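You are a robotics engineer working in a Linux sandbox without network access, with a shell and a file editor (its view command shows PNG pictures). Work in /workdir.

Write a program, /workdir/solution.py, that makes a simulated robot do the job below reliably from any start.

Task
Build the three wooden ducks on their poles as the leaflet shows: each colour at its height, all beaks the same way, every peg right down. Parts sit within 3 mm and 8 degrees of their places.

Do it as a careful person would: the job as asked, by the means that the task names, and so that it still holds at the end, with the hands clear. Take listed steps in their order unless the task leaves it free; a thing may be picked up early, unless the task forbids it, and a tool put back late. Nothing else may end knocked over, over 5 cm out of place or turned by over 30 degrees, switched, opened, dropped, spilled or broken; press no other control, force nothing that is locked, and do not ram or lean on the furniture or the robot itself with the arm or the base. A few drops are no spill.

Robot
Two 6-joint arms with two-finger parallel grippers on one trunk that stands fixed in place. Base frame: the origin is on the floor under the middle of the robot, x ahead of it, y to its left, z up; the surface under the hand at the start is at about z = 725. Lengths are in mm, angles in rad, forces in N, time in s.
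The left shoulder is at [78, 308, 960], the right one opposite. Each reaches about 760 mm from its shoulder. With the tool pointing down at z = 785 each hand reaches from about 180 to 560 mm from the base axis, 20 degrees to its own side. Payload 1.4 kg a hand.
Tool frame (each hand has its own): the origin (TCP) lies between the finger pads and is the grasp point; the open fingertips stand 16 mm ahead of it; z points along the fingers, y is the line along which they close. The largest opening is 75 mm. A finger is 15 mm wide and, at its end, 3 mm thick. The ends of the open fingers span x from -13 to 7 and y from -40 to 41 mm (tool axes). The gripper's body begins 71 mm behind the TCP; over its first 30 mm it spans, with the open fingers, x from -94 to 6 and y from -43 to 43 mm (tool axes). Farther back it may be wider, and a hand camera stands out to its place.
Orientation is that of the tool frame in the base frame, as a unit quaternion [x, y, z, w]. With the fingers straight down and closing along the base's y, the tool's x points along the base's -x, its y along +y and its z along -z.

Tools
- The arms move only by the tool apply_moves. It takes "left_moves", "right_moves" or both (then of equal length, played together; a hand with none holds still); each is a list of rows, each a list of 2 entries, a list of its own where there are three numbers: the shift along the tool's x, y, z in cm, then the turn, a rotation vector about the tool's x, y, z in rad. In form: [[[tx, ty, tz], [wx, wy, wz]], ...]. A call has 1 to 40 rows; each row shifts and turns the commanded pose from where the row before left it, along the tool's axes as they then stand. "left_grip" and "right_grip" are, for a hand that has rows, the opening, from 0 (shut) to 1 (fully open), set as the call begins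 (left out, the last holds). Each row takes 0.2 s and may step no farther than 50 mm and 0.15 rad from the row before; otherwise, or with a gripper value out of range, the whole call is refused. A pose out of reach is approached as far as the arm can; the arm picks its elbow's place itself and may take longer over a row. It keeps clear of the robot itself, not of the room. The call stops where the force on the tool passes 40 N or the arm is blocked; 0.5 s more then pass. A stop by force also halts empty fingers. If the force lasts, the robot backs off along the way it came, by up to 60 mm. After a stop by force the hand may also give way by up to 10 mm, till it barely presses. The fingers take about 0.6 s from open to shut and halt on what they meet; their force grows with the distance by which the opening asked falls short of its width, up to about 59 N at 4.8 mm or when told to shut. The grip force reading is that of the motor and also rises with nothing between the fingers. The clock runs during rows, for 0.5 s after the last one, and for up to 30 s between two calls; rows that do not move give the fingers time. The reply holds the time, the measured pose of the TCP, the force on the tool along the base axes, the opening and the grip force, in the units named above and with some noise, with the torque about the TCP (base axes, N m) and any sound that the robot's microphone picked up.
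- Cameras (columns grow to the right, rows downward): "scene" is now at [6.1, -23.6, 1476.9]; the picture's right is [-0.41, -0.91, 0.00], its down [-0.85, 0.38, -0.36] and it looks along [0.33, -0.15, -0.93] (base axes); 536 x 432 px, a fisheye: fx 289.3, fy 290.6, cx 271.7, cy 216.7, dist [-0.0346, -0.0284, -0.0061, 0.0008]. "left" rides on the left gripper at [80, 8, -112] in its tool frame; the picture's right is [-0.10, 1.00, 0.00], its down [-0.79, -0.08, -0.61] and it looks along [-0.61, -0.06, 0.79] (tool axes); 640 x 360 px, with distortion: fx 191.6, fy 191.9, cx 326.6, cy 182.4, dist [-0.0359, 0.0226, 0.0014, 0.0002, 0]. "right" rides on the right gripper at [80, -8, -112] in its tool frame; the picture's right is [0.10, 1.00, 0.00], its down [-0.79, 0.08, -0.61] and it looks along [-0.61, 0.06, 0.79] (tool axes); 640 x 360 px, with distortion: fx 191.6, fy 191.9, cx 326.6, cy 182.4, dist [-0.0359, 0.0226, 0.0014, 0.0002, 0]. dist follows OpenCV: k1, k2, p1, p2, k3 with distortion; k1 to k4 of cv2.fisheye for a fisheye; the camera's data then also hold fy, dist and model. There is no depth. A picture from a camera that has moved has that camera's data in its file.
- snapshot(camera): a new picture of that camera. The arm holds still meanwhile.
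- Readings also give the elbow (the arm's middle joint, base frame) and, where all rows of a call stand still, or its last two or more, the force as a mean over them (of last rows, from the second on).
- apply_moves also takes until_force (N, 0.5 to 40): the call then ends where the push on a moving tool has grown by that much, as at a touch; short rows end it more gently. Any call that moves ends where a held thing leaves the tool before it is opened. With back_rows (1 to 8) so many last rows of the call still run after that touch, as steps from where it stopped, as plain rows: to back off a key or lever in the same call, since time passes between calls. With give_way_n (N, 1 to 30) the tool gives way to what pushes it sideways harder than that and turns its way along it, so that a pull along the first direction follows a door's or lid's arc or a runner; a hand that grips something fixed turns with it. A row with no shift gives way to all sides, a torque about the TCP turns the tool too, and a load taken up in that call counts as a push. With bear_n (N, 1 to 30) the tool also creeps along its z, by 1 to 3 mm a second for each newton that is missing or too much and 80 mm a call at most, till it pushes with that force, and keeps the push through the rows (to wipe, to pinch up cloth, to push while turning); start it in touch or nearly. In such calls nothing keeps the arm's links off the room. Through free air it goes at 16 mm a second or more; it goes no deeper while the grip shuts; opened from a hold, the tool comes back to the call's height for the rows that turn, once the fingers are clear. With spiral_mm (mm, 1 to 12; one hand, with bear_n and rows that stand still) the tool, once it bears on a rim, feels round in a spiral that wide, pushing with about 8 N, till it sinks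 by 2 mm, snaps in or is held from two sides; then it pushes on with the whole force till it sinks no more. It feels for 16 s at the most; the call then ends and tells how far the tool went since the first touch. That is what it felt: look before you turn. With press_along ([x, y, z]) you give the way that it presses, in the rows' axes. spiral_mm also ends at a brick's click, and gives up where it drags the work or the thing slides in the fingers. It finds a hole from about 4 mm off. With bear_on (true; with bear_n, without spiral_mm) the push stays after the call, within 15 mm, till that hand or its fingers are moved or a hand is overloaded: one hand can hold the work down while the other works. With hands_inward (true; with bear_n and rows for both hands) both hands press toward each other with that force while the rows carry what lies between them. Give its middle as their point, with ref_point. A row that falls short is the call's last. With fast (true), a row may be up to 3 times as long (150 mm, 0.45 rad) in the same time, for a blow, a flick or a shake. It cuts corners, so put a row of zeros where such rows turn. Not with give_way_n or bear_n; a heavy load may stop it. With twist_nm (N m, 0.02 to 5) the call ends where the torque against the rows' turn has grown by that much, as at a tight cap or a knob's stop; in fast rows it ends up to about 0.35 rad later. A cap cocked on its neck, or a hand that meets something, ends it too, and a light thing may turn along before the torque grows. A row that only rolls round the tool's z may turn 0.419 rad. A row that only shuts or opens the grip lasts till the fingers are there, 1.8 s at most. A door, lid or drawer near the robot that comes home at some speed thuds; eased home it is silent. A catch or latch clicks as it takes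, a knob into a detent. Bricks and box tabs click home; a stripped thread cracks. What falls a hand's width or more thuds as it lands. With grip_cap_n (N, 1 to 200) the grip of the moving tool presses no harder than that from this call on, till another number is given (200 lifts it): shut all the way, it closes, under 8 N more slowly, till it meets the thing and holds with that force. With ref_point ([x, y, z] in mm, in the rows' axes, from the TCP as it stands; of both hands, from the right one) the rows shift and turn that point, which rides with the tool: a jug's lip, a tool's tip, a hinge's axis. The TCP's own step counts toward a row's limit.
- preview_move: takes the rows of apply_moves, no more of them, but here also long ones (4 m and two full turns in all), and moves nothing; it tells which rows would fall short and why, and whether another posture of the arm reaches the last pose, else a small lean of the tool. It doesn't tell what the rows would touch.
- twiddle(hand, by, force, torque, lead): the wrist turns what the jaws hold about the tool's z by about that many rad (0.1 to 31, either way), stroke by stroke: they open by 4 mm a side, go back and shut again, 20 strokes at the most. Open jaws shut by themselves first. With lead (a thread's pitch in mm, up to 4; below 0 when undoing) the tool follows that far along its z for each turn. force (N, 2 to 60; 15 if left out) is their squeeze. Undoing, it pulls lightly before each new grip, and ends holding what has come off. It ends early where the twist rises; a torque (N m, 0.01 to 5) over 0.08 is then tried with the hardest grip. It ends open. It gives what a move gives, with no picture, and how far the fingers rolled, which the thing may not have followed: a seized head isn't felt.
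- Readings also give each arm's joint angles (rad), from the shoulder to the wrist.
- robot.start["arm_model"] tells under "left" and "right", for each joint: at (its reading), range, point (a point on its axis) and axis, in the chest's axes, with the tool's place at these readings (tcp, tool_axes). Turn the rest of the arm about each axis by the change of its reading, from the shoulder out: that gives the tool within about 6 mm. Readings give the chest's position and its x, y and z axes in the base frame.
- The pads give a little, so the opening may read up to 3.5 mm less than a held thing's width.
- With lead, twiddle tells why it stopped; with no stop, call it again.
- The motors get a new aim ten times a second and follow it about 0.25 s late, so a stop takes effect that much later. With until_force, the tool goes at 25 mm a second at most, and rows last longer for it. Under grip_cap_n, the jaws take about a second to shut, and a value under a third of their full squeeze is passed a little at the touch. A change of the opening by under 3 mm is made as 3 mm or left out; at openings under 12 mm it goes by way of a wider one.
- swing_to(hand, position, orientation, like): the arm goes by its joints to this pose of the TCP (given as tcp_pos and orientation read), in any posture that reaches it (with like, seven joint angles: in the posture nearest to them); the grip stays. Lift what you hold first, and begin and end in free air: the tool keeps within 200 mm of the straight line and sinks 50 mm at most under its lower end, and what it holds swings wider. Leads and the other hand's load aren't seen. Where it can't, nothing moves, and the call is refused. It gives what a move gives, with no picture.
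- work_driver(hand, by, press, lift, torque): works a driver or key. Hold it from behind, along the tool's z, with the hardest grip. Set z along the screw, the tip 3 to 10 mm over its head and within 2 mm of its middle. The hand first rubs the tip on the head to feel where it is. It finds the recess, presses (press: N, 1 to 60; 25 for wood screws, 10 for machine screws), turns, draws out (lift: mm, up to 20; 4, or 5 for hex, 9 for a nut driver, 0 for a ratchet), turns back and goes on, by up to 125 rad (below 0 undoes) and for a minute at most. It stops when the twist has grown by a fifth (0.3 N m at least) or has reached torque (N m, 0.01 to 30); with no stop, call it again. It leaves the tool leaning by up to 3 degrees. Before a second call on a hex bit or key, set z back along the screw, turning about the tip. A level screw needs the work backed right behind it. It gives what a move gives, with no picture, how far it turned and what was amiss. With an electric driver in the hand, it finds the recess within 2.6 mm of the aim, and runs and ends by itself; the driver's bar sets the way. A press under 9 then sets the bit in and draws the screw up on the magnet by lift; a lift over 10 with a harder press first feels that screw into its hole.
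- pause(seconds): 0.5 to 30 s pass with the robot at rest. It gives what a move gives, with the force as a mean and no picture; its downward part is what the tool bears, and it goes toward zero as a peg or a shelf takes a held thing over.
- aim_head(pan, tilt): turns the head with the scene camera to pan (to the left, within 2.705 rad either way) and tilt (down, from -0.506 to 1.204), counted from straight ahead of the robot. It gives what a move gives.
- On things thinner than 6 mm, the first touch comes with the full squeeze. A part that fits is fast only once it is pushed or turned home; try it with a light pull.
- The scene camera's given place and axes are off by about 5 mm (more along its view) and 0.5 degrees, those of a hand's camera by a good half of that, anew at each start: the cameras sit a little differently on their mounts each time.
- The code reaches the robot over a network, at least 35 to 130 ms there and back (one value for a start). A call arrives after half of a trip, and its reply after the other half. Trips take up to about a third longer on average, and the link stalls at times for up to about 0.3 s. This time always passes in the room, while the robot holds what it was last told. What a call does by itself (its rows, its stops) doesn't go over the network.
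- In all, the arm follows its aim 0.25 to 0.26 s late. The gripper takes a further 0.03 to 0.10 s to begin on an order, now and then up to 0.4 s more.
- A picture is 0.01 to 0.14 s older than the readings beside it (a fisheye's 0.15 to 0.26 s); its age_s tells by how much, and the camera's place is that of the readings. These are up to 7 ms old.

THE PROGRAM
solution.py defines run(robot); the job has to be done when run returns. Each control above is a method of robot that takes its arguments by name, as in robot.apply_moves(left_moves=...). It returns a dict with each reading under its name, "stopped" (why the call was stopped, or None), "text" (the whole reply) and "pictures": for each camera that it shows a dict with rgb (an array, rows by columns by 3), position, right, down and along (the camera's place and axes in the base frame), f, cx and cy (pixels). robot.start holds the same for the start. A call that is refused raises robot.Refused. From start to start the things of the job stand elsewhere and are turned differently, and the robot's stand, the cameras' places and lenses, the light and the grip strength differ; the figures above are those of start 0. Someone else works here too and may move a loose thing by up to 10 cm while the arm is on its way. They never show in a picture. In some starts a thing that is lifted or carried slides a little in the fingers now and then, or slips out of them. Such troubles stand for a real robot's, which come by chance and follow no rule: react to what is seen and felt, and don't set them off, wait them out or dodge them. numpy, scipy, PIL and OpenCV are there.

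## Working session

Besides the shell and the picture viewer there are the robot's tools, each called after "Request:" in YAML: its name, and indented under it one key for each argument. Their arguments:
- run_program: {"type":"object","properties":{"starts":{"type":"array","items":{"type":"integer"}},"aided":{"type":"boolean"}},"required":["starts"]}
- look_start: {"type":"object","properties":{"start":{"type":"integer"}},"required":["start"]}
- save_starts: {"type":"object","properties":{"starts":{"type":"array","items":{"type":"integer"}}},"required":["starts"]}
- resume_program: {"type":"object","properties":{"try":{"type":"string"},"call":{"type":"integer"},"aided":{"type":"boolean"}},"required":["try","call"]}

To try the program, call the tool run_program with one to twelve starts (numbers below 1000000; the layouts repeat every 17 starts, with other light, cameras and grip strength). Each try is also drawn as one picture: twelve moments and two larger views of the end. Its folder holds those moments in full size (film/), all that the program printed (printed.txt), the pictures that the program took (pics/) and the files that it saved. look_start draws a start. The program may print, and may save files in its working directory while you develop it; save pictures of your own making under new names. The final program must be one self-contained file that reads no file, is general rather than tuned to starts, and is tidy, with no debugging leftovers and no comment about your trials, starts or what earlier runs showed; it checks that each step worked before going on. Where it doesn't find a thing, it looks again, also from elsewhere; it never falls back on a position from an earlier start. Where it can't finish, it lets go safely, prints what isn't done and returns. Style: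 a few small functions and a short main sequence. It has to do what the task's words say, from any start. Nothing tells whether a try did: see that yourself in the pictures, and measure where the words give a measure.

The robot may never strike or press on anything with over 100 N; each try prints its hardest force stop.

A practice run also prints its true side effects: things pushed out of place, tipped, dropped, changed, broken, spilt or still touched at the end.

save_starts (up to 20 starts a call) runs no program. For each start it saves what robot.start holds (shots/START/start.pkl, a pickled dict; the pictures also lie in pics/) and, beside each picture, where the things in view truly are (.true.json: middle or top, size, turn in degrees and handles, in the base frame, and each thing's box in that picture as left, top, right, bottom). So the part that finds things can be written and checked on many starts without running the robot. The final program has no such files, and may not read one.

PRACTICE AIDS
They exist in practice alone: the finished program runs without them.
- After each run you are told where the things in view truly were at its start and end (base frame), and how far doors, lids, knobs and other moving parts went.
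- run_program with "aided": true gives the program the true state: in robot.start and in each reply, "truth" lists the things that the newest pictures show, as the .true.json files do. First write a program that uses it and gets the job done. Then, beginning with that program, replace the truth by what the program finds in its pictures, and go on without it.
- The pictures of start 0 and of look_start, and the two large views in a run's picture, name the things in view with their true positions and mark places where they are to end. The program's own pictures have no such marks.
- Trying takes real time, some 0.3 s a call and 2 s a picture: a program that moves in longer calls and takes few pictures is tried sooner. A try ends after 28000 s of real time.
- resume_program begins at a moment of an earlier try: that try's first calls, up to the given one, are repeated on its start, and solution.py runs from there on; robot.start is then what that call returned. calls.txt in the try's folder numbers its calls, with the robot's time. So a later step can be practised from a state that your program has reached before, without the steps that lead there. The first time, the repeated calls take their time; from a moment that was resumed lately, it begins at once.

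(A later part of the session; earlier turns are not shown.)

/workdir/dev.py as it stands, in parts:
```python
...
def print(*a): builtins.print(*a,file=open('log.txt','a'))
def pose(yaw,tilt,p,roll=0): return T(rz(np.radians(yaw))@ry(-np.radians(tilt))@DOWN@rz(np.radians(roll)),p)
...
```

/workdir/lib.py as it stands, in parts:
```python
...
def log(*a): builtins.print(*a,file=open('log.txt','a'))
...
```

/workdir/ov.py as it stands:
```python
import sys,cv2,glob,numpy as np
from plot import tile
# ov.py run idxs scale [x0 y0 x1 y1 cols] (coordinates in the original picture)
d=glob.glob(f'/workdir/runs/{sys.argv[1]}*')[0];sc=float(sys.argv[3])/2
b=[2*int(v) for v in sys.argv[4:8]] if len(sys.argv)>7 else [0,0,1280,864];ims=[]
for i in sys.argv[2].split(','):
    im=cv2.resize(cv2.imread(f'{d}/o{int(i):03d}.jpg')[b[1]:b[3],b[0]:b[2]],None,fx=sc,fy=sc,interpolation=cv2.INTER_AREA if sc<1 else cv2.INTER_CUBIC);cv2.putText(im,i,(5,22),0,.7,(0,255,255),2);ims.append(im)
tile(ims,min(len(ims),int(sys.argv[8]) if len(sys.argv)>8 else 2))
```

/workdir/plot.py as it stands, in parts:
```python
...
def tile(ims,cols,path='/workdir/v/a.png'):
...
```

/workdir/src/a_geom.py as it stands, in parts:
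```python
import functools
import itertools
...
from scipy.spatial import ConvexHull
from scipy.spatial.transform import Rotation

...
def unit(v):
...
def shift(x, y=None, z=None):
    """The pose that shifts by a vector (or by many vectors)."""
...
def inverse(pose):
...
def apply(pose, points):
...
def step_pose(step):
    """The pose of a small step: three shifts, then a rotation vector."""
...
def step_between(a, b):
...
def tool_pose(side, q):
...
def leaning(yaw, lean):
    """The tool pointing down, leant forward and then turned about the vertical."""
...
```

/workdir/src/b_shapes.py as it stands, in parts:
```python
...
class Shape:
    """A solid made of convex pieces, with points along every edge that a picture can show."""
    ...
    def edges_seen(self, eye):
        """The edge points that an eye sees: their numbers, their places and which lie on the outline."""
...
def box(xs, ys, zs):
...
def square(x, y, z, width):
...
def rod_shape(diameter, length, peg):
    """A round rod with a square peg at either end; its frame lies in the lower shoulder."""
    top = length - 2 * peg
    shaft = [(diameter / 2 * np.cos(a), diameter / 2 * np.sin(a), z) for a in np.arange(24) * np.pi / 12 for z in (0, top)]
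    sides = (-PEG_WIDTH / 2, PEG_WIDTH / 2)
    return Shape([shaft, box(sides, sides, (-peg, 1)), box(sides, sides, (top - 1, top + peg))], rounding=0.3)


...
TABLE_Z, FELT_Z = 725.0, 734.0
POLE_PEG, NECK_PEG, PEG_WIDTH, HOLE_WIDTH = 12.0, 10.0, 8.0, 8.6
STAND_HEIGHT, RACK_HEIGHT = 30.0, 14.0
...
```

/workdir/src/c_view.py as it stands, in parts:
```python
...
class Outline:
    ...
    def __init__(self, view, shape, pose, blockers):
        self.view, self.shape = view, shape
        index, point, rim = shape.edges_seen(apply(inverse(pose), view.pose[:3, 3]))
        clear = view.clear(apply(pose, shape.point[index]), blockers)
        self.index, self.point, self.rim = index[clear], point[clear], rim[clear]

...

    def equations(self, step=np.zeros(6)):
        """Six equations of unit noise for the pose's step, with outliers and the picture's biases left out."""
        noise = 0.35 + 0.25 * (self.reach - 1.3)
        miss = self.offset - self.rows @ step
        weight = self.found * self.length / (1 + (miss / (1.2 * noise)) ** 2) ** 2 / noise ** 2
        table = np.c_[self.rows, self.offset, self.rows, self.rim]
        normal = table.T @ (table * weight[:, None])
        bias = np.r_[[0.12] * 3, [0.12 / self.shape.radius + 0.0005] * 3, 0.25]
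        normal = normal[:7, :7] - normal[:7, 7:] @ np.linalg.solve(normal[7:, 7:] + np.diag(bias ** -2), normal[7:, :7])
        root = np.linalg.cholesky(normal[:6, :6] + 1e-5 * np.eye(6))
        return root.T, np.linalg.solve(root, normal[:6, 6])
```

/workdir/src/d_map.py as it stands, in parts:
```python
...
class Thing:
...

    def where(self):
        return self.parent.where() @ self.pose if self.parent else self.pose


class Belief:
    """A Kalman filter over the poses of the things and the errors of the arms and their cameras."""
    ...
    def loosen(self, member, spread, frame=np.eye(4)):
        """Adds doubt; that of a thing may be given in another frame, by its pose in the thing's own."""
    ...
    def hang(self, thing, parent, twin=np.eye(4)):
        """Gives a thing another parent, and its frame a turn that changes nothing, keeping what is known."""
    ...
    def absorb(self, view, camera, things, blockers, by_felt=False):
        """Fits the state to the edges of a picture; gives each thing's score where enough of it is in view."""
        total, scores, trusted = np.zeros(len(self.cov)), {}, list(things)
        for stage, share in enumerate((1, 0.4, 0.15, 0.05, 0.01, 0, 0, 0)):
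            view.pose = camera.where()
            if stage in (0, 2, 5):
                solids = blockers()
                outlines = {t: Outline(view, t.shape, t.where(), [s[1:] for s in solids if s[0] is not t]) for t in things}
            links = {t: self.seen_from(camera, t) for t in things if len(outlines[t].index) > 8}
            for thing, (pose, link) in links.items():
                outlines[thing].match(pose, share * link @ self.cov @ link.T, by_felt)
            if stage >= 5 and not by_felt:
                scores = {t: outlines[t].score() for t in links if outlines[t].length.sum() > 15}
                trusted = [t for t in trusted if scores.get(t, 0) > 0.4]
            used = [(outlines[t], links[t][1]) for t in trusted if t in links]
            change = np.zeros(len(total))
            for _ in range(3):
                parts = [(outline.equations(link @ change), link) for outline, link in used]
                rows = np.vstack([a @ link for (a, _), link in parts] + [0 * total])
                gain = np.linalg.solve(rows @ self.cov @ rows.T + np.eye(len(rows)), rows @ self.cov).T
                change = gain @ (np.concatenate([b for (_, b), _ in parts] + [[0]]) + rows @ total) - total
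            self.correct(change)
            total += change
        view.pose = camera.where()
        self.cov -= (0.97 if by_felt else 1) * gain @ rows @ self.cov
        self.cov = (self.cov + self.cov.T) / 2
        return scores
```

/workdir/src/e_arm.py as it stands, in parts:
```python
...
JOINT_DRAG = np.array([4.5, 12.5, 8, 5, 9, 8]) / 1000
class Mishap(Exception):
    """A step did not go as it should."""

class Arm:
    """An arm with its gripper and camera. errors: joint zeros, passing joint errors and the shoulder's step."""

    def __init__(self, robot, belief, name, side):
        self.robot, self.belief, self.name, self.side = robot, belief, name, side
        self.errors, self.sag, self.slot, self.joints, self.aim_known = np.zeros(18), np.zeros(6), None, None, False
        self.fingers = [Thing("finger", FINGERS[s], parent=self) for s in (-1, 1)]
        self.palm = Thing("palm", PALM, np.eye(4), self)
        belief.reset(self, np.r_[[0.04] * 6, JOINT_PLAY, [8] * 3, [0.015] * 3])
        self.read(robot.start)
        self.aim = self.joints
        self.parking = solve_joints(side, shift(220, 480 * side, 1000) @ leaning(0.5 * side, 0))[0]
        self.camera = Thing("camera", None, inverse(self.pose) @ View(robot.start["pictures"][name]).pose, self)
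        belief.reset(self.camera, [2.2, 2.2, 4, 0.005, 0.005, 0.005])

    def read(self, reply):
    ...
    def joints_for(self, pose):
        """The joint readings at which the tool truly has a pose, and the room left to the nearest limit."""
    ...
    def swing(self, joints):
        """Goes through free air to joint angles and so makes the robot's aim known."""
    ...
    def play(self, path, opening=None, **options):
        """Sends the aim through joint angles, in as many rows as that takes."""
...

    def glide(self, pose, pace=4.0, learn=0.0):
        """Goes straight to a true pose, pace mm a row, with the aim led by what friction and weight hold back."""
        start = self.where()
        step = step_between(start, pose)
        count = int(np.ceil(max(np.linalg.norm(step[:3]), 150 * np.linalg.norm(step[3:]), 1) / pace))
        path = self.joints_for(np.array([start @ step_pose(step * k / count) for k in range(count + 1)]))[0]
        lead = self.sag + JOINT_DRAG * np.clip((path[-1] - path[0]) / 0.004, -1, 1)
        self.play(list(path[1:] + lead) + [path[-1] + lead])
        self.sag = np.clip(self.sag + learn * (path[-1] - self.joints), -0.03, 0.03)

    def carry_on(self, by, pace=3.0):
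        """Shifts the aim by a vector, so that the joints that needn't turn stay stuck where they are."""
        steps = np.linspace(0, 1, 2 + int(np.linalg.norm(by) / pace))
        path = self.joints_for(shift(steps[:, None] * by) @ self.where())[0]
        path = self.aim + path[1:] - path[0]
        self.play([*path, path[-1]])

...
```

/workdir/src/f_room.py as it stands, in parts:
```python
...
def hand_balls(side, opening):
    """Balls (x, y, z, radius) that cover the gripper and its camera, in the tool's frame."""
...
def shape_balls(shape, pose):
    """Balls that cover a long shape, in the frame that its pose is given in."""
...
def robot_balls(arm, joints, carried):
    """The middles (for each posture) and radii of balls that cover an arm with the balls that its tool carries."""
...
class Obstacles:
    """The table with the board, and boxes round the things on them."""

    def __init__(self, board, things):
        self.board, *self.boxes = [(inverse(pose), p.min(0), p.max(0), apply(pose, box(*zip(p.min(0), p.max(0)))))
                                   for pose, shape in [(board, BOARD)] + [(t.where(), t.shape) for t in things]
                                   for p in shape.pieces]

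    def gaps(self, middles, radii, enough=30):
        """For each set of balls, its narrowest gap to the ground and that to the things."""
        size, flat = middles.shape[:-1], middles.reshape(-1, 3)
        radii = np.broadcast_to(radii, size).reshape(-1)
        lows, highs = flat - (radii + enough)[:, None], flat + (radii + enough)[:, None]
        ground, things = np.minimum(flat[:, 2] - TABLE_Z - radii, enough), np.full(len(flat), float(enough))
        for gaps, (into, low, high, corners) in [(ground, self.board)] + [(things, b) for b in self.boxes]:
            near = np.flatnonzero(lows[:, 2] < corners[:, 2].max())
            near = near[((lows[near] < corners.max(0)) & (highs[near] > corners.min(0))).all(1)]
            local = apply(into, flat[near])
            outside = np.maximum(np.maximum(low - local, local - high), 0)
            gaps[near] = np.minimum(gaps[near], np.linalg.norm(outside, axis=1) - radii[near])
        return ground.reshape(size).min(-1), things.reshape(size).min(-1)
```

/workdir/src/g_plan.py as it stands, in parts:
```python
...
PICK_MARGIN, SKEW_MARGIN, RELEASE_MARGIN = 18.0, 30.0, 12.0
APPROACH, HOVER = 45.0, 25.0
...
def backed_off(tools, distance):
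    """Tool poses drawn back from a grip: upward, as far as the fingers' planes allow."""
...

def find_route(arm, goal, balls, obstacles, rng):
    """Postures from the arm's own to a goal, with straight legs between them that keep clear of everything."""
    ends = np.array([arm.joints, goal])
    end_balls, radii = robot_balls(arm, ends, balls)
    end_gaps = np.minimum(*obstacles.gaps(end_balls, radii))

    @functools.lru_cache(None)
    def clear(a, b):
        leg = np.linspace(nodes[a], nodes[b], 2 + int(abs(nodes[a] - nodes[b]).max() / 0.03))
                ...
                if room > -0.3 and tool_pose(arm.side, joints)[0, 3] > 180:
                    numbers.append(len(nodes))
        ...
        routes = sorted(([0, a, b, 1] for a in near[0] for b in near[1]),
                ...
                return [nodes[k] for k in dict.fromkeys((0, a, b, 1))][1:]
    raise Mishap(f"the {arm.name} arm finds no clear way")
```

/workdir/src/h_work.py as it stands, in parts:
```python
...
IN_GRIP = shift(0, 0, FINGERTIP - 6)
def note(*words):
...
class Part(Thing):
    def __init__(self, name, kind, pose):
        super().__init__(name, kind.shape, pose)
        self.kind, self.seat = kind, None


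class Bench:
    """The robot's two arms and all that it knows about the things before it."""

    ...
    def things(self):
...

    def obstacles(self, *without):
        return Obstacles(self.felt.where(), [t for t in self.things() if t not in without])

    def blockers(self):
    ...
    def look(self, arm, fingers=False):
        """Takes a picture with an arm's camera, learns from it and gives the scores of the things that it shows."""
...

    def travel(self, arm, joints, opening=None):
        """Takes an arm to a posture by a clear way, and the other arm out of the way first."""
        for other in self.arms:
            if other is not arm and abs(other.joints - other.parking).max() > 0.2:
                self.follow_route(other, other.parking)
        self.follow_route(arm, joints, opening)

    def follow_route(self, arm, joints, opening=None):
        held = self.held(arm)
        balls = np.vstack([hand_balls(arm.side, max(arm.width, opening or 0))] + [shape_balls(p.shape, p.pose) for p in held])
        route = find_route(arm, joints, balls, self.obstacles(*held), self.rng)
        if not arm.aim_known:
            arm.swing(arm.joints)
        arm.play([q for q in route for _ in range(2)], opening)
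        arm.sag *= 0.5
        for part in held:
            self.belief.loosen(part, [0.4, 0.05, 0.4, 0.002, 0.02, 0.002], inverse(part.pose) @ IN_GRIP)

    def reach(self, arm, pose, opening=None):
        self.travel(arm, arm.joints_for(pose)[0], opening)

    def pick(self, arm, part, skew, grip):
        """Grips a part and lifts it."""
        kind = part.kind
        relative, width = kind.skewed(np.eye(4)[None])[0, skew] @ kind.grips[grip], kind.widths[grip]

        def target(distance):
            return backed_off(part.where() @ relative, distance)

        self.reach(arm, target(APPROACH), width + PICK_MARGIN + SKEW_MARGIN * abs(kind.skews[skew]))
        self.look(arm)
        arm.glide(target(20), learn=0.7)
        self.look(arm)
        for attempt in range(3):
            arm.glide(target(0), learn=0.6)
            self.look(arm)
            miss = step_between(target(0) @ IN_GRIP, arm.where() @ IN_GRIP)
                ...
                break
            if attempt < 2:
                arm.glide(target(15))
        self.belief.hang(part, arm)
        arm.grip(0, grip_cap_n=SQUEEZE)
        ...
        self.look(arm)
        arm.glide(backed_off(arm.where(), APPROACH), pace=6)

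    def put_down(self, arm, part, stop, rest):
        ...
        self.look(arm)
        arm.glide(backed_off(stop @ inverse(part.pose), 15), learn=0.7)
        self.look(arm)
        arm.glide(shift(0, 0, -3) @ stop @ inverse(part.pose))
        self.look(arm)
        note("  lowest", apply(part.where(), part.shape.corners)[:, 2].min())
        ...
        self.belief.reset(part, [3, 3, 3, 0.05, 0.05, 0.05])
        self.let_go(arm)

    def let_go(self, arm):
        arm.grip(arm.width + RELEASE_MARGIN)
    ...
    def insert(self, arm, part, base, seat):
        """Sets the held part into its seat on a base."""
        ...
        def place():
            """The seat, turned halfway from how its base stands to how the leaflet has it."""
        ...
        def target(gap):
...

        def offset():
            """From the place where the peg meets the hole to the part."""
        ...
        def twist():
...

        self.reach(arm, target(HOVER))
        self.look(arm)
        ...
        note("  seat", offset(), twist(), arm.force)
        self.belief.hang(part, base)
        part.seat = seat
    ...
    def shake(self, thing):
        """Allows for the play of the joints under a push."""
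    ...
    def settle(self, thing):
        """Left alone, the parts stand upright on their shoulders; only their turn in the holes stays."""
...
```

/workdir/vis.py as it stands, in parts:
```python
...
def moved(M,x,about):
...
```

```bash
cd /workdir; grep -v "shot\|width" runs/015_start8/log.txt | sed 's/\] \[.*\]$/]/' | cut -c1-120 | grep -v "grasp"; cat runs/015_start13/log.txt | cut -c1-110 | sed -n '9,42p'
```

```text
PICK long pole right cost 0.1 lev 0 skew 0.0 w 16 z [ 0.71 -0.   -0.71] call 27
TO 0 cost 0.0 [510.1  -15.14 770.1 ] z [ 0.72 -0.01 -0.7 ] call 38
  hover [-1.11 -0.67  5.67]
  hover [0.69 1.25 5.87]
  hover [2.29 1.18 7.06]
  hover [0.9  0.32 3.23]
  peck [ 0.09 -0.27 -6.85]
  seat [  0.06  -0.11 -11.26]
  after [ -0.     0.08 -11.7 ]
  -> long pole [510.12 -15.25 828.91] yaw 90.5 [([510.0, -15.0, 829.0], -92.0, 0)]
PICK short pole right cost 0.1 lev 0 skew 0.0 w 16 z [ 0.71 -0.01 -0.71] call 60
TO 0 cost 0.0 [510.19  82.02 770.02] z [ 0.72 -0.02 -0.7 ] call 70
  hover [ 0.04 -0.84  5.3 ]
  peck [ 0.63 -0.52 -1.28]
  hover [ 0.3  -1.45  1.64]
  hover [1.9  0.08 6.21]
  hover [-0.44 -2.1   1.77]
  hover [ 0.49 -0.52  4.6 ]
  peck [ 0.86  0.07 -1.07]
  hover [-0.26  0.4   4.6 ]
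  peck [ 0.24  0.22 -1.6 ]
  hover [0.26 0.62 5.37]
  peck [ 0.97  0.74 -0.98]
  hover [0.73 1.75 4.38]
  peck [-0.01  0.11 -5.  ]
  seat [  0.51   0.22 -11.89]
  after [ -0.01   0.19 -10.32]
  -> short pole [509.66  81.86 799.15] yaw 91.5 [([510.0, 82.0, 799.0], -91.0, 0)]
PICK middle pole right cost 0.1 lev 0 skew 0.0 w 16 z [ 0.    0.71 -0.71] call 112
TO 3 cost 0.0 [ 510.34 -112.48  769.85] z [ 0.71 -0.02 -0.71] call 122
  hover [-1.21  0.59  4.09]
  hover [-1.76 -0.78  1.35]
  hover [0.86 0.04 5.59]
  peck [ 1.33  0.26 -0.18]
  hover [-0.02  0.    3.77]
  peck [ 0.25  0.49 -1.3 ]
  hover [-0.32  0.33  3.72]
  peck [-0.2   0.41 -4.57]
  seat [  0.12   0.57 -11.54]
  after [ -0.02   0.2  -10.39]
  -> middle pole [ 510.1  -112.2   813.82] yaw 91.4 [([510.0, -112.0, 814.0], 180.0, 0)]
PICK yellow duck body left cost 1.2 lev 0 skew 0.0 w 21.8 z [ 0.77  0.01 -0.64] call 151
TO 0 cost 0.8 [509.84 -14.66 900.15] z [ 0.01 -0.77 -0.64] call 162
  hover [-0.52  0.86  1.99]
  hover [ 1.01 -0.09  6.39]
  peck [ 0.22  1.17 -5.04]
  seat [  0.35   1.92 -11.  ]
  after [  0.03   0.01 -11.13]
  -> yellow duck body [509.95 -21.05 909.96] yaw 90.8 [([510.0, -21.0, 910.0], -90.0, 0)]
PICK red duck body left cost 2.1 lev 1 skew 0.0 w 21.8 z [ 0.    0.02 -1.  ] call 178
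TO 0 cost 1.8 [510.03  82.25 840.19] z [ 0.    0.02 -1.  ] call 188
  hover [0.98 0.77 5.24]
  hover [0.68 0.63 4.61]
  peck [ 0.93  0.6  -5.65]
  seat [  2.15  -0.03 -10.83]
  after [  0.08   0.09 -14.31]
  -> red duck body [509.85  75.98 850.12] yaw 89.0 [([510.0, 76.0, 850.0], -91.0, 0)]
PICK blue duck body left cost 3.4 lev 1 skew 0.0 w 21.8 z [ 0.    0.02 -1.  ] call 204
TO 26 cost 3.4 [501.15 264.46 745.44] z [ 0.84  0.19 -0.5 ] call 214
  lowest 735.0771076703614
PICK blue duck body left cost 1.0 lev 0 skew 0.0 w 23.3 z [ 0.01  0.01 -1.  ] call 223
TO 0 cost 1.0 [ 509.67 -112.58  870.02] z [1.   0.03 0.01] call 233
  hover [-0.28 -1.44  1.89]
  hover [-0.48 -0.5   3.98]
  peck [-0.8  -0.59  1.87]
  hover [1.48 1.14 3.59]
  hover [0.19 1.65 3.82]
  hover [0.89 0.35 3.61]
  peck [ 0.18  1.07 -6.88]
  seat [  0.28   1.2  -10.33]
  after [ -0.  -0. -12.]
  -> blue duck body [ 509.6  -118.69  879.81] yaw 90.6 [([510.0, -118.0, 880.0], -88.0, 0)]
PICK duck neck left cost 0.1 lev 0 skew 0.0 w 14 z [ 0.67 -0.23 -0.71] call 261
TO 1 cost 0.0 [509.5    4.55 922.87] z [ 0.72  0.04 -0.69] call 271
  hover [-0.76  0.95  3.13]
  hover [-0.66  1.06  2.15]
  hover [-0.41  1.77  2.21]
  hover [ 0.33 -0.18  4.07]
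  peck [-0.1   0.19 -1.03]
  hover [-0.06 -0.69  1.21]
  peck [-0.26 -0.58 -3.12]
  seat [-0.53 -0.27 -9.07]
  after [-0.   -0.03 -9.89]
  -> duck neck [509.25   4.29 935.34] yaw 91.5 [([509.0, 5.0, 936.0], 4.0, 0)]
PICK duck neck right cost 0.1 lev 0 skew 0.0 w 14 z [ 0.47 -0.53 -0.71] call 298
TO 2 cost 0.1 [510.78 101.78 862.85] z [ 0.7   0.19 -0.69] call 312
  hover [-1.55  1.18  5.27]
  hover [-1.72 -0.83  0.26]
  hover [-0.18 -0.86  3.02]
  peck [-0.28 -0.42  0.96]
  hover [-1.62 -0.77 -3.18]
  hover [-0.21 -0.91  4.65]
  peck [-0.42  0.13  0.76]
  hover [-1.29 -2.2   1.82]
  hover [ 0.28 -0.36  7.57]
  peck [-0.48  0.91  0.79]
  hover [-1.39 -0.69 -1.48]
  peck [-3.04 -0.46 -3.16]
  seat [-4.27 -0.66 -6.59]
  after [ 0.02 -0.1  -9.74]
  -> duck neck [510.94 102.07 875.43] yaw 86.2 [([511.0, 102.0, 876.0], 88.0, 0)]
PICK duck neck right cost 0.2 lev 0 skew 0.0 w 14 z [ 0.62 -0.35 -0.71] call 352
TO 0 cost 0.1 [509.22 -92.24 892.76] z [ 0.68  0.18 -0.71] call 362
  hover [-0.61  1.45  4.62]
  hover [-1.91  0.57  5.33]
  hover [-0.34 -0.24  4.86]
  peck [-1.02 -0.25  1.54]
  hover [-1.84  1.03  0.77]
  hover [-1.37 -0.3   3.38]
  peck [-2.79 -0.48  1.66]
  hover [-0.75 -1.44  2.  ]
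  peck [-0.82 -0.79  1.52]
  hover [-2.08 -0.5   2.04]
  hover [-0.24 -0.26  5.44]
  peck [-1.49 -0.43  1.67]
  hover [-1.26  0.46  3.13]
  peck [-0.91  1.16  1.31]
  hover [-1.48  0.16  3.46]
  peck [-0.68  1.07  0.9 ]
    shot 9 l [-0.17  1.02 -0.97] felt 0.97 stand 0.94
    shot 10 l [ 1.03 -1.36 -0.65] felt 0.99 stand 0.82
PICK long pole right cost 0.1 lev 0 skew 0.0 w 16 z [ 0.71 -0.01 -0.71] call 27
    shot 11 r [ 1.33 -0.21 -0.88] felt 0.99 stand 0.94 long pol 0.87
    shot 12 r [ 0.16 -0.07 -0.25] felt 0.96 stand 0.93 long pol 0.91
    shot 13 r [ 0.07  1.53 -0.07] felt 0.92 stand 0.91 long pol 0.88
  grasp miss [0.33 1.24 0.88] [-0.31  0.17 -0.19]
  width 15.2 16
    shot 14 r [0.04 0.32 0.01] felt 0.88 stand 0.79 long pol 0.93
TO 0 cost 0.0 [559.94  35.   770.17] z [ 0.7  -0.   -0.71] call 38
    shot 15 r [-0.61 -1.5  -2.96] felt 0.95 stand 0.95 long pol 0.92
    shot 16 r [-0.04 -0.04  0.09] felt 0.91 stand 0.94 long pol 0.91
    shot 17 r [ 0.1  -0.42 -0.52] felt 0.94 stand 0.96 long pol 0.84
  hover [-0.23 -1.32  4.51] [-0.    0.08  0.06]
    shot 18 r [-0.43  0.03 -0.33] felt 0.94 stand 0.95 long pol 0.83
  hover [0.07 0.88 4.19] [ 0.05 -0.23  0.03]
    shot 19 r [-0.02 -0.16  0.25] felt 0.93 stand 0.95 long pol 0.84
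  peck [ 0.25  0.29 -0.9 ] [-0.05 -0.03  0.06]
    shot 20 r [-0.43 -0.05 -1.03] felt 0.93 stand 0.94 long pol 0.82
  hover [-0.47  0.19  3.  ] [0.2  0.1  0.14]
    shot 21 r [-0.28 -0.08 -0.12] felt 0.92 stand 0.93 long pol 0.83
  peck [ 0.52  0.16 -0.89] [-0.12  0.    0.15]
    shot 22 r [-0.3   0.02 -0.24] felt 0.96 stand 0.96 long pol 0.85
  hover [0.87 0.66 4.21] [-0.18 -0.11  0.02]
    shot 23 r [ 0.42 -0.75 -0.08] felt 0.95 stand 0.94 long pol 0.82
  peck [ 3.1   0.41 -0.85] [-0.52 -0.08 -0.17]
    shot 24 r [ 0.04 -0.43 -0.52] felt 0.93 stand 0.94 long pol 0.81
  hover [1.1  0.97 7.32] [-0.08 -0.12  0.01]
    shot 25 r [ 0.09 -0.39 -0.07] felt 0.96 stand 0.95 long pol 0.82
  peck [ 2.55 -0.01 -2.33] [-0.44 -0.05 -0.16]
    shot 26 r [-0.01  0.07  0.13] felt 0.96 stand 0.95 long pol 0.78
  hover [-0.11 -1.74  0.54] [-0.07  0.19 -0.28]
    shot 27 r [ 0.05 -0.43 -0.15] felt 0.97 stand 0.95 long pol 0.78
  peck [ 0.7  -1.14  0.58] [-0.17  0.12 -0.24]
```

```bash
cd /workdir; for c in 312 362; do grep -A14 "call $c" runs/015_start8/log.txt | grep shot | cut -c1-110 | head -5; done; A=$(grep -A1 "call 312" runs/015_start8/log.txt | grep -o "shot [0-9]*" | cut -d' ' -f2); N=$(grep -A1 "call 362" runs/015_start8/log.txt | grep -o "shot [0-9]*" | cut -d' ' -f2); python3 ov.py 015 $((A-1)),$((A+2)),$((A+5)),$((N-1)),$((N+2)),$((N+5)) 3.6 265 100 385 230 3
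```

```text
    shot 126 r [-1.38  0.99 -1.77] felt 0.98 stand 0.65 red duck 0.85 duck nec 0.61
    shot 127 r [-0.29  0.21 -0.25] felt 0.97 stand 0.47 red duck 0.89 duck nec 0.68
    shot 128 r [-0.5   0.18 -0.18] felt 0.99 stand 0.65 red duck 0.89 duck nec 0.75
    shot 129 r [-0.32 -0.24 -1.39] felt 0.99 stand 0.56 red duck 0.89 duck nec 0.82
    shot 130 r [ 0.07 -0.17 -0.35] felt 0.99 stand 0.59 red duck 0.88 duck nec 0.76
    shot 146 r [ 0.26 -2.29  0.13] felt 0.98 stand 0.89 duck nec 0.62 blue duc 0.87
    shot 147 r [0.07 0.18 0.12] felt 0.98 stand 0.87 duck nec 0.55 blue duc 0.95
    shot 148 r [-0.79  1.71 -0.23] felt 0.98 stand 0.86 duck nec 0.62 blue duc 0.95
    shot 149 r [-0.1   0.08 -0.09] felt 0.98 stand 0.87 duck nec 0.61 blue duc 0.95
    shot 150 r [ 0.6 -1.  -0. ] felt 0.98 stand 0.92 duck nec 0.63 blue duc 0.96
```

View /workdir/v/a.png

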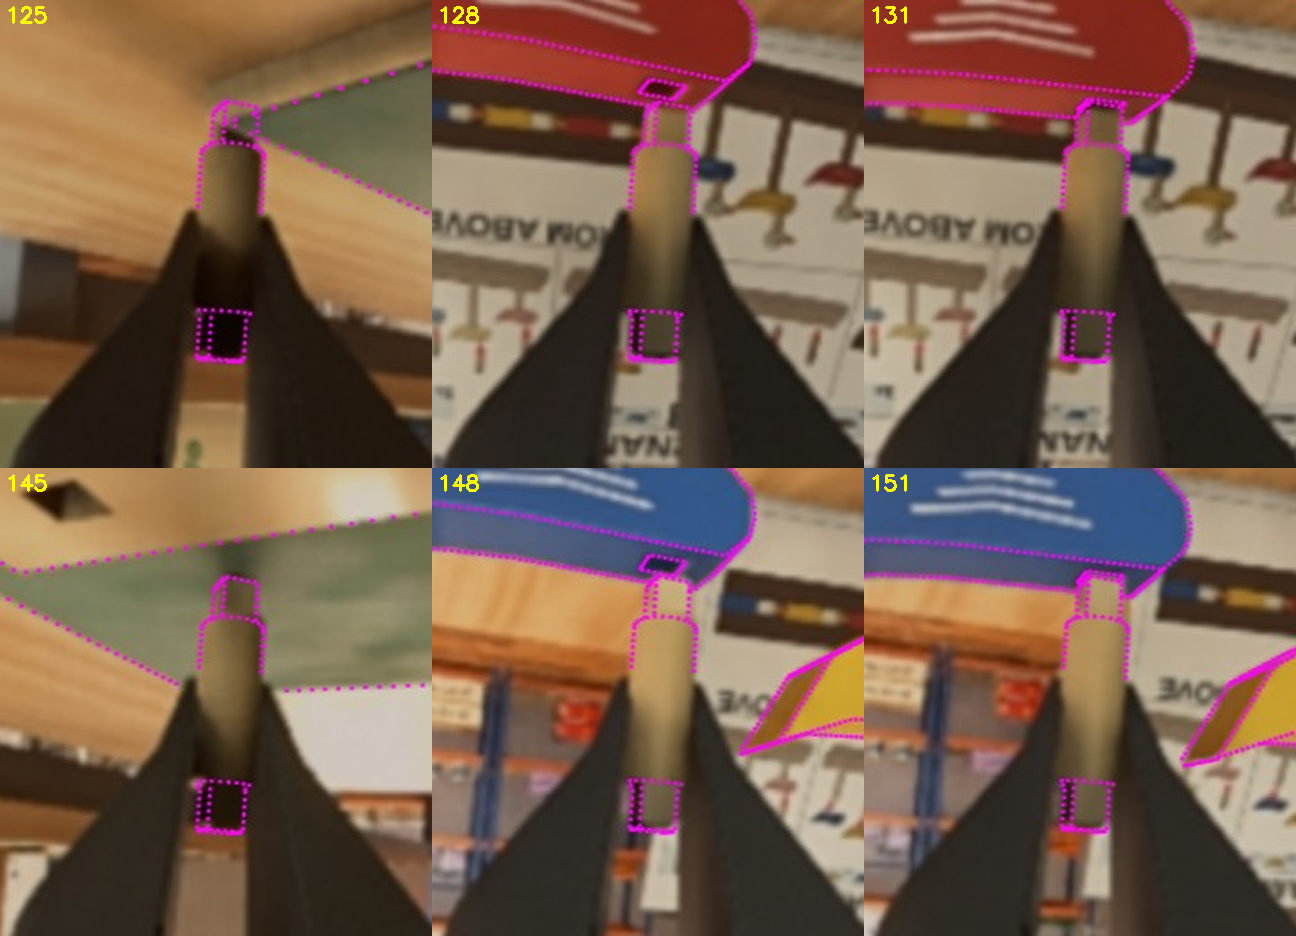

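```bash
cd /workdir; cp solution.py sol_build.py; cat > solution.py <<'E'
import sys;sys.path.insert(0,'/workdir')
from exp import *
def run(robot):
    B=Belief();R=Arm(robot,B,'right',-1);L=Arm(robot,B,'left',1);rng=np.random.default_rng(0);out=[]
    for a in(L,R): a.swing(a.joints);a.play([a.parking])
    for pi,P in enumerate((shift(480,-150,960)@leaning(.2,.8),shift(420,-100,990)@leaning(1.57,.6))):
        q0=R.joints_for(P)[0];R.play([q0]*3)
        up=(R.joints_for(shift(0,0,10)@P)[0]-q0)/10;log(up*1000);sg=np.where(up>0,1,-1)
        def ramp_to(a,b,n): return list(np.linspace(a,b,n+1)[1:])
        modes={}
        for amp in(.025,.05):
            for n in(1,3,8): modes[f'all{amp}/{n}']=lambda q,amp=amp,n=n:[q+sg*amp]*3+ramp_to(q+sg*amp,q,n)+[q]
        for h,n in((15,5),(30,2),(30,4),(30,10)): modes[f'vert{h}/{n}']=lambda q,h=h,n=n:[q+up*(h+20)+sg*.025]*3+[q+up*h]*3+ramp_to(q+up*h,q,n)+[q]
        for rows in(1,2): modes[f'dith{rows}']=lambda q,rows=rows:[q+JOINT_DRAG*A*(-1)**k for k,A in enumerate((3,2.6,2.3,2,1.8,1.6,1.4,1.2,1,.8)) for _ in range(rows)]+[q]*2
        for name,f in modes.items():
            E=[]
            for k in range(7):
                q=q0+rng.normal(0,.006,6);R.play(f(q));E.append(np.r_[(R.pose-tool_pose(-1,q))[:3,3],1000*(R.joints-q)])
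            E=np.array(E);print(pi,name.ljust(12),'sd',E.std(0,ddof=1)[:3],E.std(0,ddof=1)[3:].round(1),'mean',E.mean(0).round(1)[:3],(E.mean(0)[3:]*sg).round(0))
E
```

```text
(no output)
```

Request:
run_program:
  starts: [8]
  aided: true

```text
start 8: the program ran to its end; ended at 544 s after 174 calls; force stops 0; side effects: none; picture: runs/016_start8/film.png
truly, at the start (base frame, mm): short pole middle [400.0, -295.0, 783.0], turned -90.0 degrees; red duck body middle [489.0, 284.0, 750.0], turned 175.0 degrees; duck neck middle [359.0, -34.0, 762.0], turned -19.0 degrees; duck head middle [342.0, 242.0, 734.0], turned -100.0 degrees; long pole middle [400.0, -355.0, 813.0], turned -90.0 degrees; yellow duck body middle [384.0, 67.0, 750.0], turned 0.0 degrees; duck neck middle [534.0, -357.0, 762.0], turned -134.0 degrees; duck head middle [359.0, 333.0, 743.0], turned -118.0 degrees; middle pole middle [400.0, -235.0, 798.0], turned -90.0 degrees; blue duck body middle [494.0, 222.0, 750.0], turned -15.0 degrees; duck neck middle [369.0, -432.0, 753.0], turned 27.0 degrees; duck head middle [388.0, 173.0, 743.0], turned 27.0 degrees; walnut stand middle [510.0, -15.0, 749.0], turned -90.0 degrees; duck kit board middle [500.0, -15.0, 736.0], turned -90.0 degrees
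truly, at the end (base frame, mm): short pole middle [400.0, -295.0, 783.0], turned -90.0 degrees; red duck body middle [489.0, 284.0, 750.0], turned 175.0 degrees; duck neck middle [359.0, -34.0, 762.0], turned -19.0 degrees; duck head middle [342.0, 242.0, 734.0], turned -100.0 degrees; long pole middle [400.0, -355.0, 813.0], turned -90.0 degrees; yellow duck body middle [384.0, 67.0, 750.0], turned 0.0 degrees; duck neck middle [534.0, -357.0, 762.0], turned -134.0 degrees; duck head middle [359.0, 333.0, 743.0], turned -118.0 degrees; middle pole middle [400.0, -235.0, 798.0], turned -90.0 degrees; blue duck body middle [494.0, 222.0, 750.0], turned -15.0 degrees; duck neck middle [369.0, -432.0, 753.0], turned 27.0 degrees; duck head middle [388.0, 173.0, 743.0], turned 27.0 degrees; walnut stand middle [510.0, -15.0, 749.0], turned -90.0 degrees; duck kit board middle [500.0, -15.0, 736.0], turned -90.0 degrees
  sd [0.4  0.68 0.99] [2.4 2.3 3.1 3.9 3.8 2.1] mean [ 0.1 -1.4  6. ] [ 5. 13.  3.  6.  6.  7.]
0 all0.025/8   sd [0.55 0.35 1.48] [1.8 2.8 3.1 2.4 3.  3.1] mean [-0.4 -0.8  5. ] [ 3. 11.  4.  9.  6.  8.]
0 all0.05/1    sd [0.69 0.66 0.57] [2.2 2.3 2.3 3.3 2.8 1.9] mean [-0.9 -0.2  7.8] [ 1. 16.  8. 15.  6.  6.]
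0 all0.05/3    sd [0.71 0.49 1.09] [1.6 2.9 5.6 4.5 2.4 2.7] mean [-1.5 -0.1  6.7] [ 1. 16.  4. 12.  6.  7.]
0 all0.05/8    sd [0.25 0.26 0.58] [1.  1.4 2.6 2.7 2.5 1.7] mean [-1.2  0.1  6.6] [-0. 15.  6. 12.  5.  6.]
0 vert15/5     sd [0.28 0.38 0.25] [1.4 1.8 3.7 4.3 2.8 2.5] mean [-1.3  0.3  6.9] [-2. 14.  8. 16. -0.  3.]
0 vert30/2     sd [0.33 0.36 0.2 ] [1.5 1.6 2.5 2.6 3.  1.5] mean [-1.3  0.1  7. ] [-2. 15.  7. 15. -0.  4.]
0 vert30/4     sd [0.17 0.25 0.5 ] [1.2 2.  2.2 2.9 2.5 2.2] mean [-1.6 -0.5  7.2] [ 1. 16.  7. 17.  4.  5.]
0 vert30/10    sd [0.11 0.25 0.35] [1.2 2.  3.2 4.1 2.  1.1] mean [-1.3 -0.5  7. ] [-0. 16.  5. 13.  1.  5.]
0 dith1        sd [0.39 0.56 0.52] [1.3 1.4 1.1 2.1 1.5 1.5] mean [-1.9  0.4 -0.1] [-3.  4. -3.  4. -2. -1.]
0 dith2        sd [0.64 0.84 0.67] [1.8 1.4 2.4 3.  2.  1.9] mean [-2.4 -0.1 -0. ] [-2.  7. -8.  1. -1.  0.]
1 all0.025/1   sd [0.7  0.65 0.98] [1.5 4.2 4.6 5.8 2.7 2.8] mean [-0.  -1.4 -2.4] [5. 7. 0. 5. 5. 6.]
1 all0.025/3   sd [0.52 0.61 1.54] [2.7 2.3 4.4 3.  3.5 3. ] mean [-0.5 -0.7 -1.9] [4. 6. 2. 7. 8. 8.]
1 all0.025/8   sd [0.7  0.41 1.74] [2.3 4.6 6.4 5.4 3.4 4.7] mean [-1.5 -0.4 -2.3] [ 3.  3. -5.  3.  9.  3.]
1 all0.05/1    sd [0.42 0.4  1.09] [0.8 3.8 5.  3.6 2.8 2.6] mean [-2.1  0.  -5.6] [  0.   7. -11.  -1.   5.  -1.]
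1 all0.05/3    sd [0.38 0.49 0.68] [1.6 2.8 3.1 2.4 3.  2.9] mean [-2.2  0.6 -4.9] [-0.  8. -7.  2.  7.  1.]
1 all0.05/8    sd [0.64 0.2  0.49] [0.9 3.8 6.  4.5 1.7 3.2] mean [-0.8  0.7 -4.2] [ 1. 14.  3.  6.  9.  2.]
1 vert15/5     sd [0.45 0.44 0.53] [1.3 2.  3.4 3.5 2.6 3.3] mean [-0.1  0.8 -4.3] [ 0. 15.  5.  5.  5. -2.]
1 vert30/2     sd [0.38 0.67 0.26] [1.5 2.4 3.6 2.4 1.8 2.4] mean [ 0.4  0.9 -5.5] [ 0. 19.  7.  5.  5. -2.]
1 vert30/4     sd [0.4  0.32 0.58] [1.1 2.6 5.5 5.5 2.8 3.4] mean [ 0.4  0.9 -5.1] [-1. 17.  5.  3.  2. -4.]
1 vert30/10    sd [0.38 0.26 0.57] [1.2 4.3 6.7 5.9 2.5 2.9] mean [ 0.1  0.9 -5.7] [ 0. 15.  0. -0.  5. -1.]
1 dith1        sd [0.82 0.34 1.1 ] [0.8 1.9 3.  2.6 1.7 2.1] mean [-0.6  1.7 -3.5] [ -5.   2. -11. -13.  -3.  -8.]
1 dith2        sd [0.59 0.58 0.54] [1.1 2.8 3.6 3.7 1.5 2.2] mean [-0.3  1.7 -3.7] [ -5.   3. -10. -13.  -3.  -7.]
```

```bash
cd /workdir; python3 - <<'E'
s=open('src/b_shapes.py').read()
s=s.replace('''    sides = (-PEG_WIDTH / 2, PEG_WIDTH / 2)
    return Shape([shaft, box(sides, sides, (-peg, 1)), box(sides, sides, (top - 1, top + peg))], rounding=0.3)
''','''    pegs = [np.vstack([square(0, 0, root - way, PEG_WIDTH), square(0, 0, root + way * (peg - CHAMFER), PEG_WIDTH),
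                       square(0, 0, root + way * peg, PEG_WIDTH - 2 * CHAMFER)]) for root, way in ((0, -1), (top, 1))]
    return Shape([shaft] + pegs)
''').replace("PEG_WIDTH, HOLE_WIDTH = 12.0, 10.0, 8.0, 8.6","PEG_WIDTH, CHAMFER, HOLE_WIDTH = 12.0, 10.0, 8.0, 1.0, 8.6")
open('src/b_shapes.py','w').write(s)

s=open('src/c_view.py').read()
s=s.replace('''    def equations(self, step=np.zeros(6)):''','''    def equations(self, step=np.zeros(6), depth_bias=0.005):''')
s=s.replace('''        table = np.c_[self.rows, self.offset, self.rows, self.rim]''','''        table = np.c_[self.rows, self.offset, self.rows, self.rim, self.rows[:, :3] @ (self.eye - self.shape.centre)]''')
s=s.replace("+ 0.0005] * 3, 0.25]","+ 0.0005] * 3, 0.25, depth_bias]")
s=s.replace('''        self.view, self.shape = view, shape
        index, point, rim = shape.edges_seen(apply(inverse(pose), view.pose[:3, 3]))''','''        self.view, self.shape, self.eye = view, shape, apply(inverse(pose), view.pose[:3, 3])
        index, point, rim = shape.edges_seen(self.eye)''')
open('src/c_view.py','w').write(s)

s=open('src/d_map.py').read()
s=s.replace('''            used = [(outlines[t], links[t][1]) for t in trusted if t in links]
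''','''            used = [t for t in trusted if t in links]
''').replace('''                parts = [(outline.equations(link @ change), link) for outline, link in used]
''','''                parts = [(outlines[t].equations(links[t][1] @ change, t.depth_bias(camera)), links[t][1]) for t in used]
''').replace('''    def where(self):
        return self.parent''','''    def depth_bias(self, camera):
        """The share by which its size in a picture may mislead about its distance."""
        return 0.0

    def where(self):
        return self.parent''')
open('src/d_map.py','w').write(s)
s=open('src/c_view.py').read().replace("0.25, depth_bias]","0.25, depth_bias + 1e-4]").replace("step=np.zeros(6), depth_bias=0.005","step, depth_bias");open('src/c_view.py','w').write(s)

s=open('src/e_arm.py').read()
a=s.index('    def glide(');b=s.index('    def carry_on')
s=s[:a]+'''    def glide(self, pose, pace=6.0):
        """Goes straight to a true pose, pace mm a row, to within a few mm."""
        start = self.where()
        step = step_between(start, pose)
        count = int(np.ceil(max(np.linalg.norm(step[:3]), 150 * np.linalg.norm(step[3:]), 1) / pace))
        path = self.joints_for(np.array([start @ step_pose(step * k / count) for k in range(count + 1)]))[0]
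        lead = JOINT_DRAG * np.clip((path[-1] - path[0]) / 0.004, -1, 1)
        self.play(list(path[1:] + lead) + [path[-1] + lead])

    def stroke(self, pose, back, learn=1.0):
        """Comes to a true pose from a way back, alike each time, so that friction and weight always hold back
        the same angles; the aim is led by what they held back before."""
        goal, behind = self.joints_for(np.array([pose, shift(back) @ pose]))[0]
        if self.lead is None:
            self.sway = np.where(behind > goal, 1, -1)
            self.lead = -self.sway * JOINT_DRAG
        start, run_up = goal + self.lead, behind - goal
        self.play([start + run_up] + [start + 1.6 * run_up + 0.02 * self.sway] * 2 + [start + run_up] * 2
                  + [start + run_up * share for share in (0.8, 0.6, 0.4, 0.25, 0.1, 0, 0)])
        self.lead = np.clip(self.lead + learn * (goal - self.joints), -0.05, 0.05)

'''+s[b:]
s=s.replace("self.errors, self.sag, self.slot, self.joints, self.aim_known = np.zeros(18), np.zeros(6), None, None, False","self.errors, self.slot, self.joints, self.aim_known, self.lead, self.sway = np.zeros(18), None, None, False, None, None")
open('src/e_arm.py','w').write(s)

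s=open('src/f_room.py').read()
s=s.replace('''    """The table with the board, and boxes round the things on them."""

    def __init__(self, board, things):
''','''    """The table with the board, boxes round the things on them, and the balls that cover the other arm."""

    def __init__(self, board, things, balls=None):
        self.balls = balls
''')
s=s.replace('''        return ground.reshape''','''        if self.balls is not None:
            others, sizes = self.balls
            near = np.flatnonzero(((lows < others.max(0) + sizes.max()) & (highs > others.min(0) - sizes.max())).all(1))
            things[near] = np.minimum(things[near], (cdist(flat[near], others) - sizes).min(1) - radii[near])
        return ground.reshape''')
open('src/f_room.py','w').write(s)
s=open('src/a_geom.py').read().replace("from scipy.spatial.transform","from scipy.spatial.distance import cdist\nfrom scipy.spatial.transform");open('src/a_geom.py','w').write(s)

s=open('src/g_plan.py').read()
s=s.replace('''def find_route(''','''def lookouts(arm, point, other_eye, obstacles, screens, rng, count=3000):
    """Postures, best first, from which an arm's camera sees a point from another side than another eye does."""
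    bearing, pitch, distance = rng.uniform((-2.4, 0.1, 160), (2.4, 0.6, 330), (count, 3)).T
    sight = np.c_[np.cos(bearing) * np.cos(pitch), np.sin(bearing) * np.cos(pitch), -np.sin(pitch)]
    aside, eyes = rng.uniform(-0.8, 0.8, count), point - sight * distance[:, None]
    tools = leaning(bearing + aside, rng.uniform(1.1, 1.35, count) - pitch)
    tools = shift(eyes - tools[:, :3, :3] @ arm.camera.pose[:3, 3]) @ tools
    joints, room = arm.joints_for(tools)
    costs = 2 * (sight @ unit(point - other_eye)) ** 2 + distance / 150 + aside ** 2 / 2 + pitch / 2
    order = [k for k in np.argsort(costs) if room[k] > 0.1 and tools[k, 0, 3] > 200]
    for k in order[:500]:
        line = point - sight[k] * np.arange(30, distance[k], 10)[:, None]
        if (screens.gaps(line, 5)[1] > 0
                and min(obstacles.gaps(*robot_balls(arm, joints[k], hand_balls(arm.side, arm.width)))) > 25):
            yield joints[k]


def find_route(''')
open('src/g_plan.py','w').write(s)

s=open('src/h_work.py').read()
s=s.replace('''        self.kind, self.seat = kind, None
''','''        self.kind, self.seat = kind, None

    def depth_bias(self, camera):
        return 0.04 if self.parent is camera.parent else 0.008
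''')
s=s.replace('''    def obstacles(self, *without):
        return Obstacles(self.felt.where(), [t for t in self.things() if t not in without])
''','''    def obstacles(self, *without, balls=None):
        return Obstacles(self.felt.where(), [t for t in self.things() if t not in without], balls)

    def other(self, arm):
        return self.arms[arm is self.arms[0]]

    def carried(self, arm, opening=0):
        """Balls, in the tool's frame, that cover a hand and what it holds."""
        return np.vstack([hand_balls(arm.side, max(arm.width, opening))] + [shape_balls(p.shape, p.pose) for p in self.held(arm)])
''')
a=s.index('    def travel(');b=s.index('    def reach(')
s=s[:a]+'''    def travel(self, arm, joints, opening=None):
        """Takes an arm to a posture by a clear way, and the other arm out of the way first."""
        other = self.other(arm)
        if abs(other.joints - other.parking).max() > 0.2:
            self.follow_route(other, other.parking)
        self.follow_route(arm, joints, opening)

    def follow_route(self, arm, joints, opening=None):
        other, held = self.other(arm), self.held(arm)
        obstacles = self.obstacles(*held, balls=robot_balls(other, other.joints, self.carried(other)))
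        route = find_route(arm, joints, self.carried(arm, opening or 0), obstacles, self.rng)
        if not arm.aim_known:
            arm.swing(arm.joints)
        arm.play([q for q in route for _ in range(2)], opening)
        arm.lead = None
        for part in held:
            self.belief.loosen(part, [0.4, 0.05, 0.4, 0.002, 0.02, 0.002], inverse(part.pose) @ IN_GRIP)

    def post_lookout(self, arm, point, tools, *seen):
        """Brings the other arm's camera where it sees a point, clear of an arm that works at these tool poses."""
        other = self.other(arm)
        middles, radii = robot_balls(arm, arm.joints_for(np.array(tools))[0], self.carried(arm, arm.width + RELEASE_MARGIN))
        obstacles = self.obstacles(balls=(middles.reshape(-1, 3), np.tile(radii, len(tools))))
        screens = self.obstacles(*seen, balls=(middles[0], radii))
        eye = (tools[0] @ arm.camera.pose)[:3, 3]
        for joints in itertools.islice(lookouts(other, point, eye, obstacles, screens, self.rng), 4):
            with contextlib.suppress(NoWay):
                self.follow_route(other, joints)
                note("  lookout", other.camera.where()[:3, 3] - point, "own", eye - point)
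                return [other, arm]
        note("  NO LOOKOUT")
        return [arm]

'''+s[b:]
s=s.replace('''        arm.glide(target(20), learn=0.7)
        self.look(arm)
        for attempt in range(3):
            arm.glide(target(0), learn=0.6)
''','''        back = (target(25) - target(0))[:3, 3]
        arm.stroke(target(20), back)
        self.look(arm)
        for attempt in range(3):
            arm.stroke(target(0), back, 0.8)
''').replace('''            if attempt < 2:
                arm.glide(target(15))
''','')
s=s.replace("arm.glide(backed_off(arm.where(), APPROACH), pace=6)","arm.glide(backed_off(arm.where(), APPROACH))")
s=s.replace('''        arm.glide(backed_off(stop @ inverse(part.pose), 15), learn=0.7)
        self.look(arm)
        arm.glide(shift(0, 0, -3) @ stop @ inverse(part.pose))
''','''        arm.stroke(shift(0, 0, 10) @ stop @ inverse(part.pose), 20 * Z)
        self.look(arm)
        arm.carry_on((FELT_Z - 1.5 - apply(part.where(), part.shape.corners)[:, 2].min()) * Z)
''')
a=s.index('        self.reach(arm, target(HOVER))');b=s.index('        self.belief.hang(part, base)')
s=s[:a]+'''        def look():
            for eye in eyes:
                self.look(eye)

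        self.reach(arm, target(HOVER))
        eyes = self.post_lookout(arm, place()[:3, 3], [target(3), target(-peg), target(45), backed_off(target(-peg), APPROACH)], part, base)
        look()
        arm.stroke(target(12), 20 * Z)
        look()
        for attempt in range(10):
            arm.stroke(target(2.5), 20 * Z, 0.8)
            self.settle(base)
            look()
            note("  hover", offset(), twist())
            if np.hypot(*offset()[:2]) > 0.6 + 0.1 * attempt:
                continue
            arm.carry_on(-(offset()[2] + 7) * Z)
            self.shake(base)
            look()
            note("  peck", offset(), twist())
            if offset()[2] < -2.5:
                break
        else:
            raise Mishap(f"the {part.name} does not go in")
        arm.carry_on(-(offset()[2] + peg + 1) * Z)
        self.shake(base)
        look()
        note("  seat", offset(), twist(), arm.force)
'''+s[b:]
s=s.replace('''        self.let_go(arm)
        note("  after"''','''        self.let_go(arm)
        look()
        note("  after"''')
s=s.replace('''        arm.glide(backed_off(arm.where(), APPROACH))
        self.look(arm)

    def insert''','''        arm.glide(backed_off(arm.where(), APPROACH))

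    def insert''')
open('src/h_work.py','w').write(s)
s=open('src/e_arm.py').read().replace('''class Arm:
''','''class NoWay(Mishap):
    """No way was found, and nothing has moved."""


class Arm:
''');open('src/e_arm.py','w').write(s)
s=open('src/g_plan.py').read().replace('raise Mishap(f"the {arm.name} arm finds','raise NoWay(f"the {arm.name} arm finds');open('src/g_plan.py','w').write(s)
s=open('src/a_geom.py').read().replace('import functools','import contextlib\nimport functools');open('src/a_geom.py','w').write(s)
E
cp sol_build.py solution.py; python3 -c "import exp"; cat > lg.sh <<'E'
#!/bin/bash
# lg.sh run [grep -v pattern]
grep -v "${2:-shot\|width\|grasp}" /workdir/runs/$1*/log.txt | sed 's/  */ /g; s/\[ /[/g' | cut -c1-${3:-125}
E
chmod +x lg.sh
```

```text
(no output)
```

Request:
run_program:
  starts: [8]
  aided: true

```text
start 8: the program ran to its end; ended at 927 s after 479 calls; force stops 0; side effects: none; picture: runs/017_start8/film.png
truly, at the start (base frame, mm): short pole middle [400.0, -295.0, 783.0], turned -90.0 degrees; red duck body middle [489.0, 284.0, 750.0], turned 175.0 degrees; duck neck middle [359.0, -34.0, 762.0], turned -19.0 degrees; duck head middle [342.0, 242.0, 734.0], turned -100.0 degrees; long pole middle [400.0, -355.0, 813.0], turned -90.0 degrees; yellow duck body middle [384.0, 67.0, 750.0], turned 0.0 degrees; duck neck middle [534.0, -357.0, 762.0], turned -134.0 degrees; duck head middle [359.0, 333.0, 743.0], turned -118.0 degrees; middle pole middle [400.0, -235.0, 798.0], turned -90.0 degrees; blue duck body middle [494.0, 222.0, 750.0], turned -15.0 degrees; duck neck middle [369.0, -432.0, 753.0], turned 27.0 degrees; duck head middle [388.0, 173.0, 743.0], turned 27.0 degrees;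 walnut stand middle [510.0, -15.0, 749.0], turned -90.0 degrees; duck kit board middle [500.0, -15.0, 736.0], turned -90.0 degrees
truly, at the end (base frame, mm): short pole middle [510.0, 82.0, 799.0], turned -90.0 degrees; red duck body middle [510.0, 76.0, 850.0], turned -90.0 degrees; duck neck middle [510.0, 102.0, 876.0], turned 0.0 degrees; duck head middle [510.0, 111.0, 903.0], turned -91.0 degrees; long pole middle [510.0, -15.0, 829.0], turned -91.0 degrees; yellow duck body middle [510.0, -21.0, 910.0], turned -89.0 degrees; duck neck middle [511.0, -92.0, 906.0], turned -90.0 degrees; duck head middle [510.0, 14.0, 963.0], turned -88.0 degrees; middle pole middle [510.0, -112.0, 814.0], turned 180.0 degrees; blue duck body middle [510.0, -118.0, 880.0], turned -91.0 degrees; duck neck middle [510.0, 5.0, 936.0], turned 91.0 degrees; duck head middle [511.0, -83.0, 933.0], turned -90.0 degrees
truly, parts that move: ginger sweet carton back flap turns from 0 (shut) to 108 (open) degrees: 106 at the start, 106 to 106 on the way, 106 at the end
```

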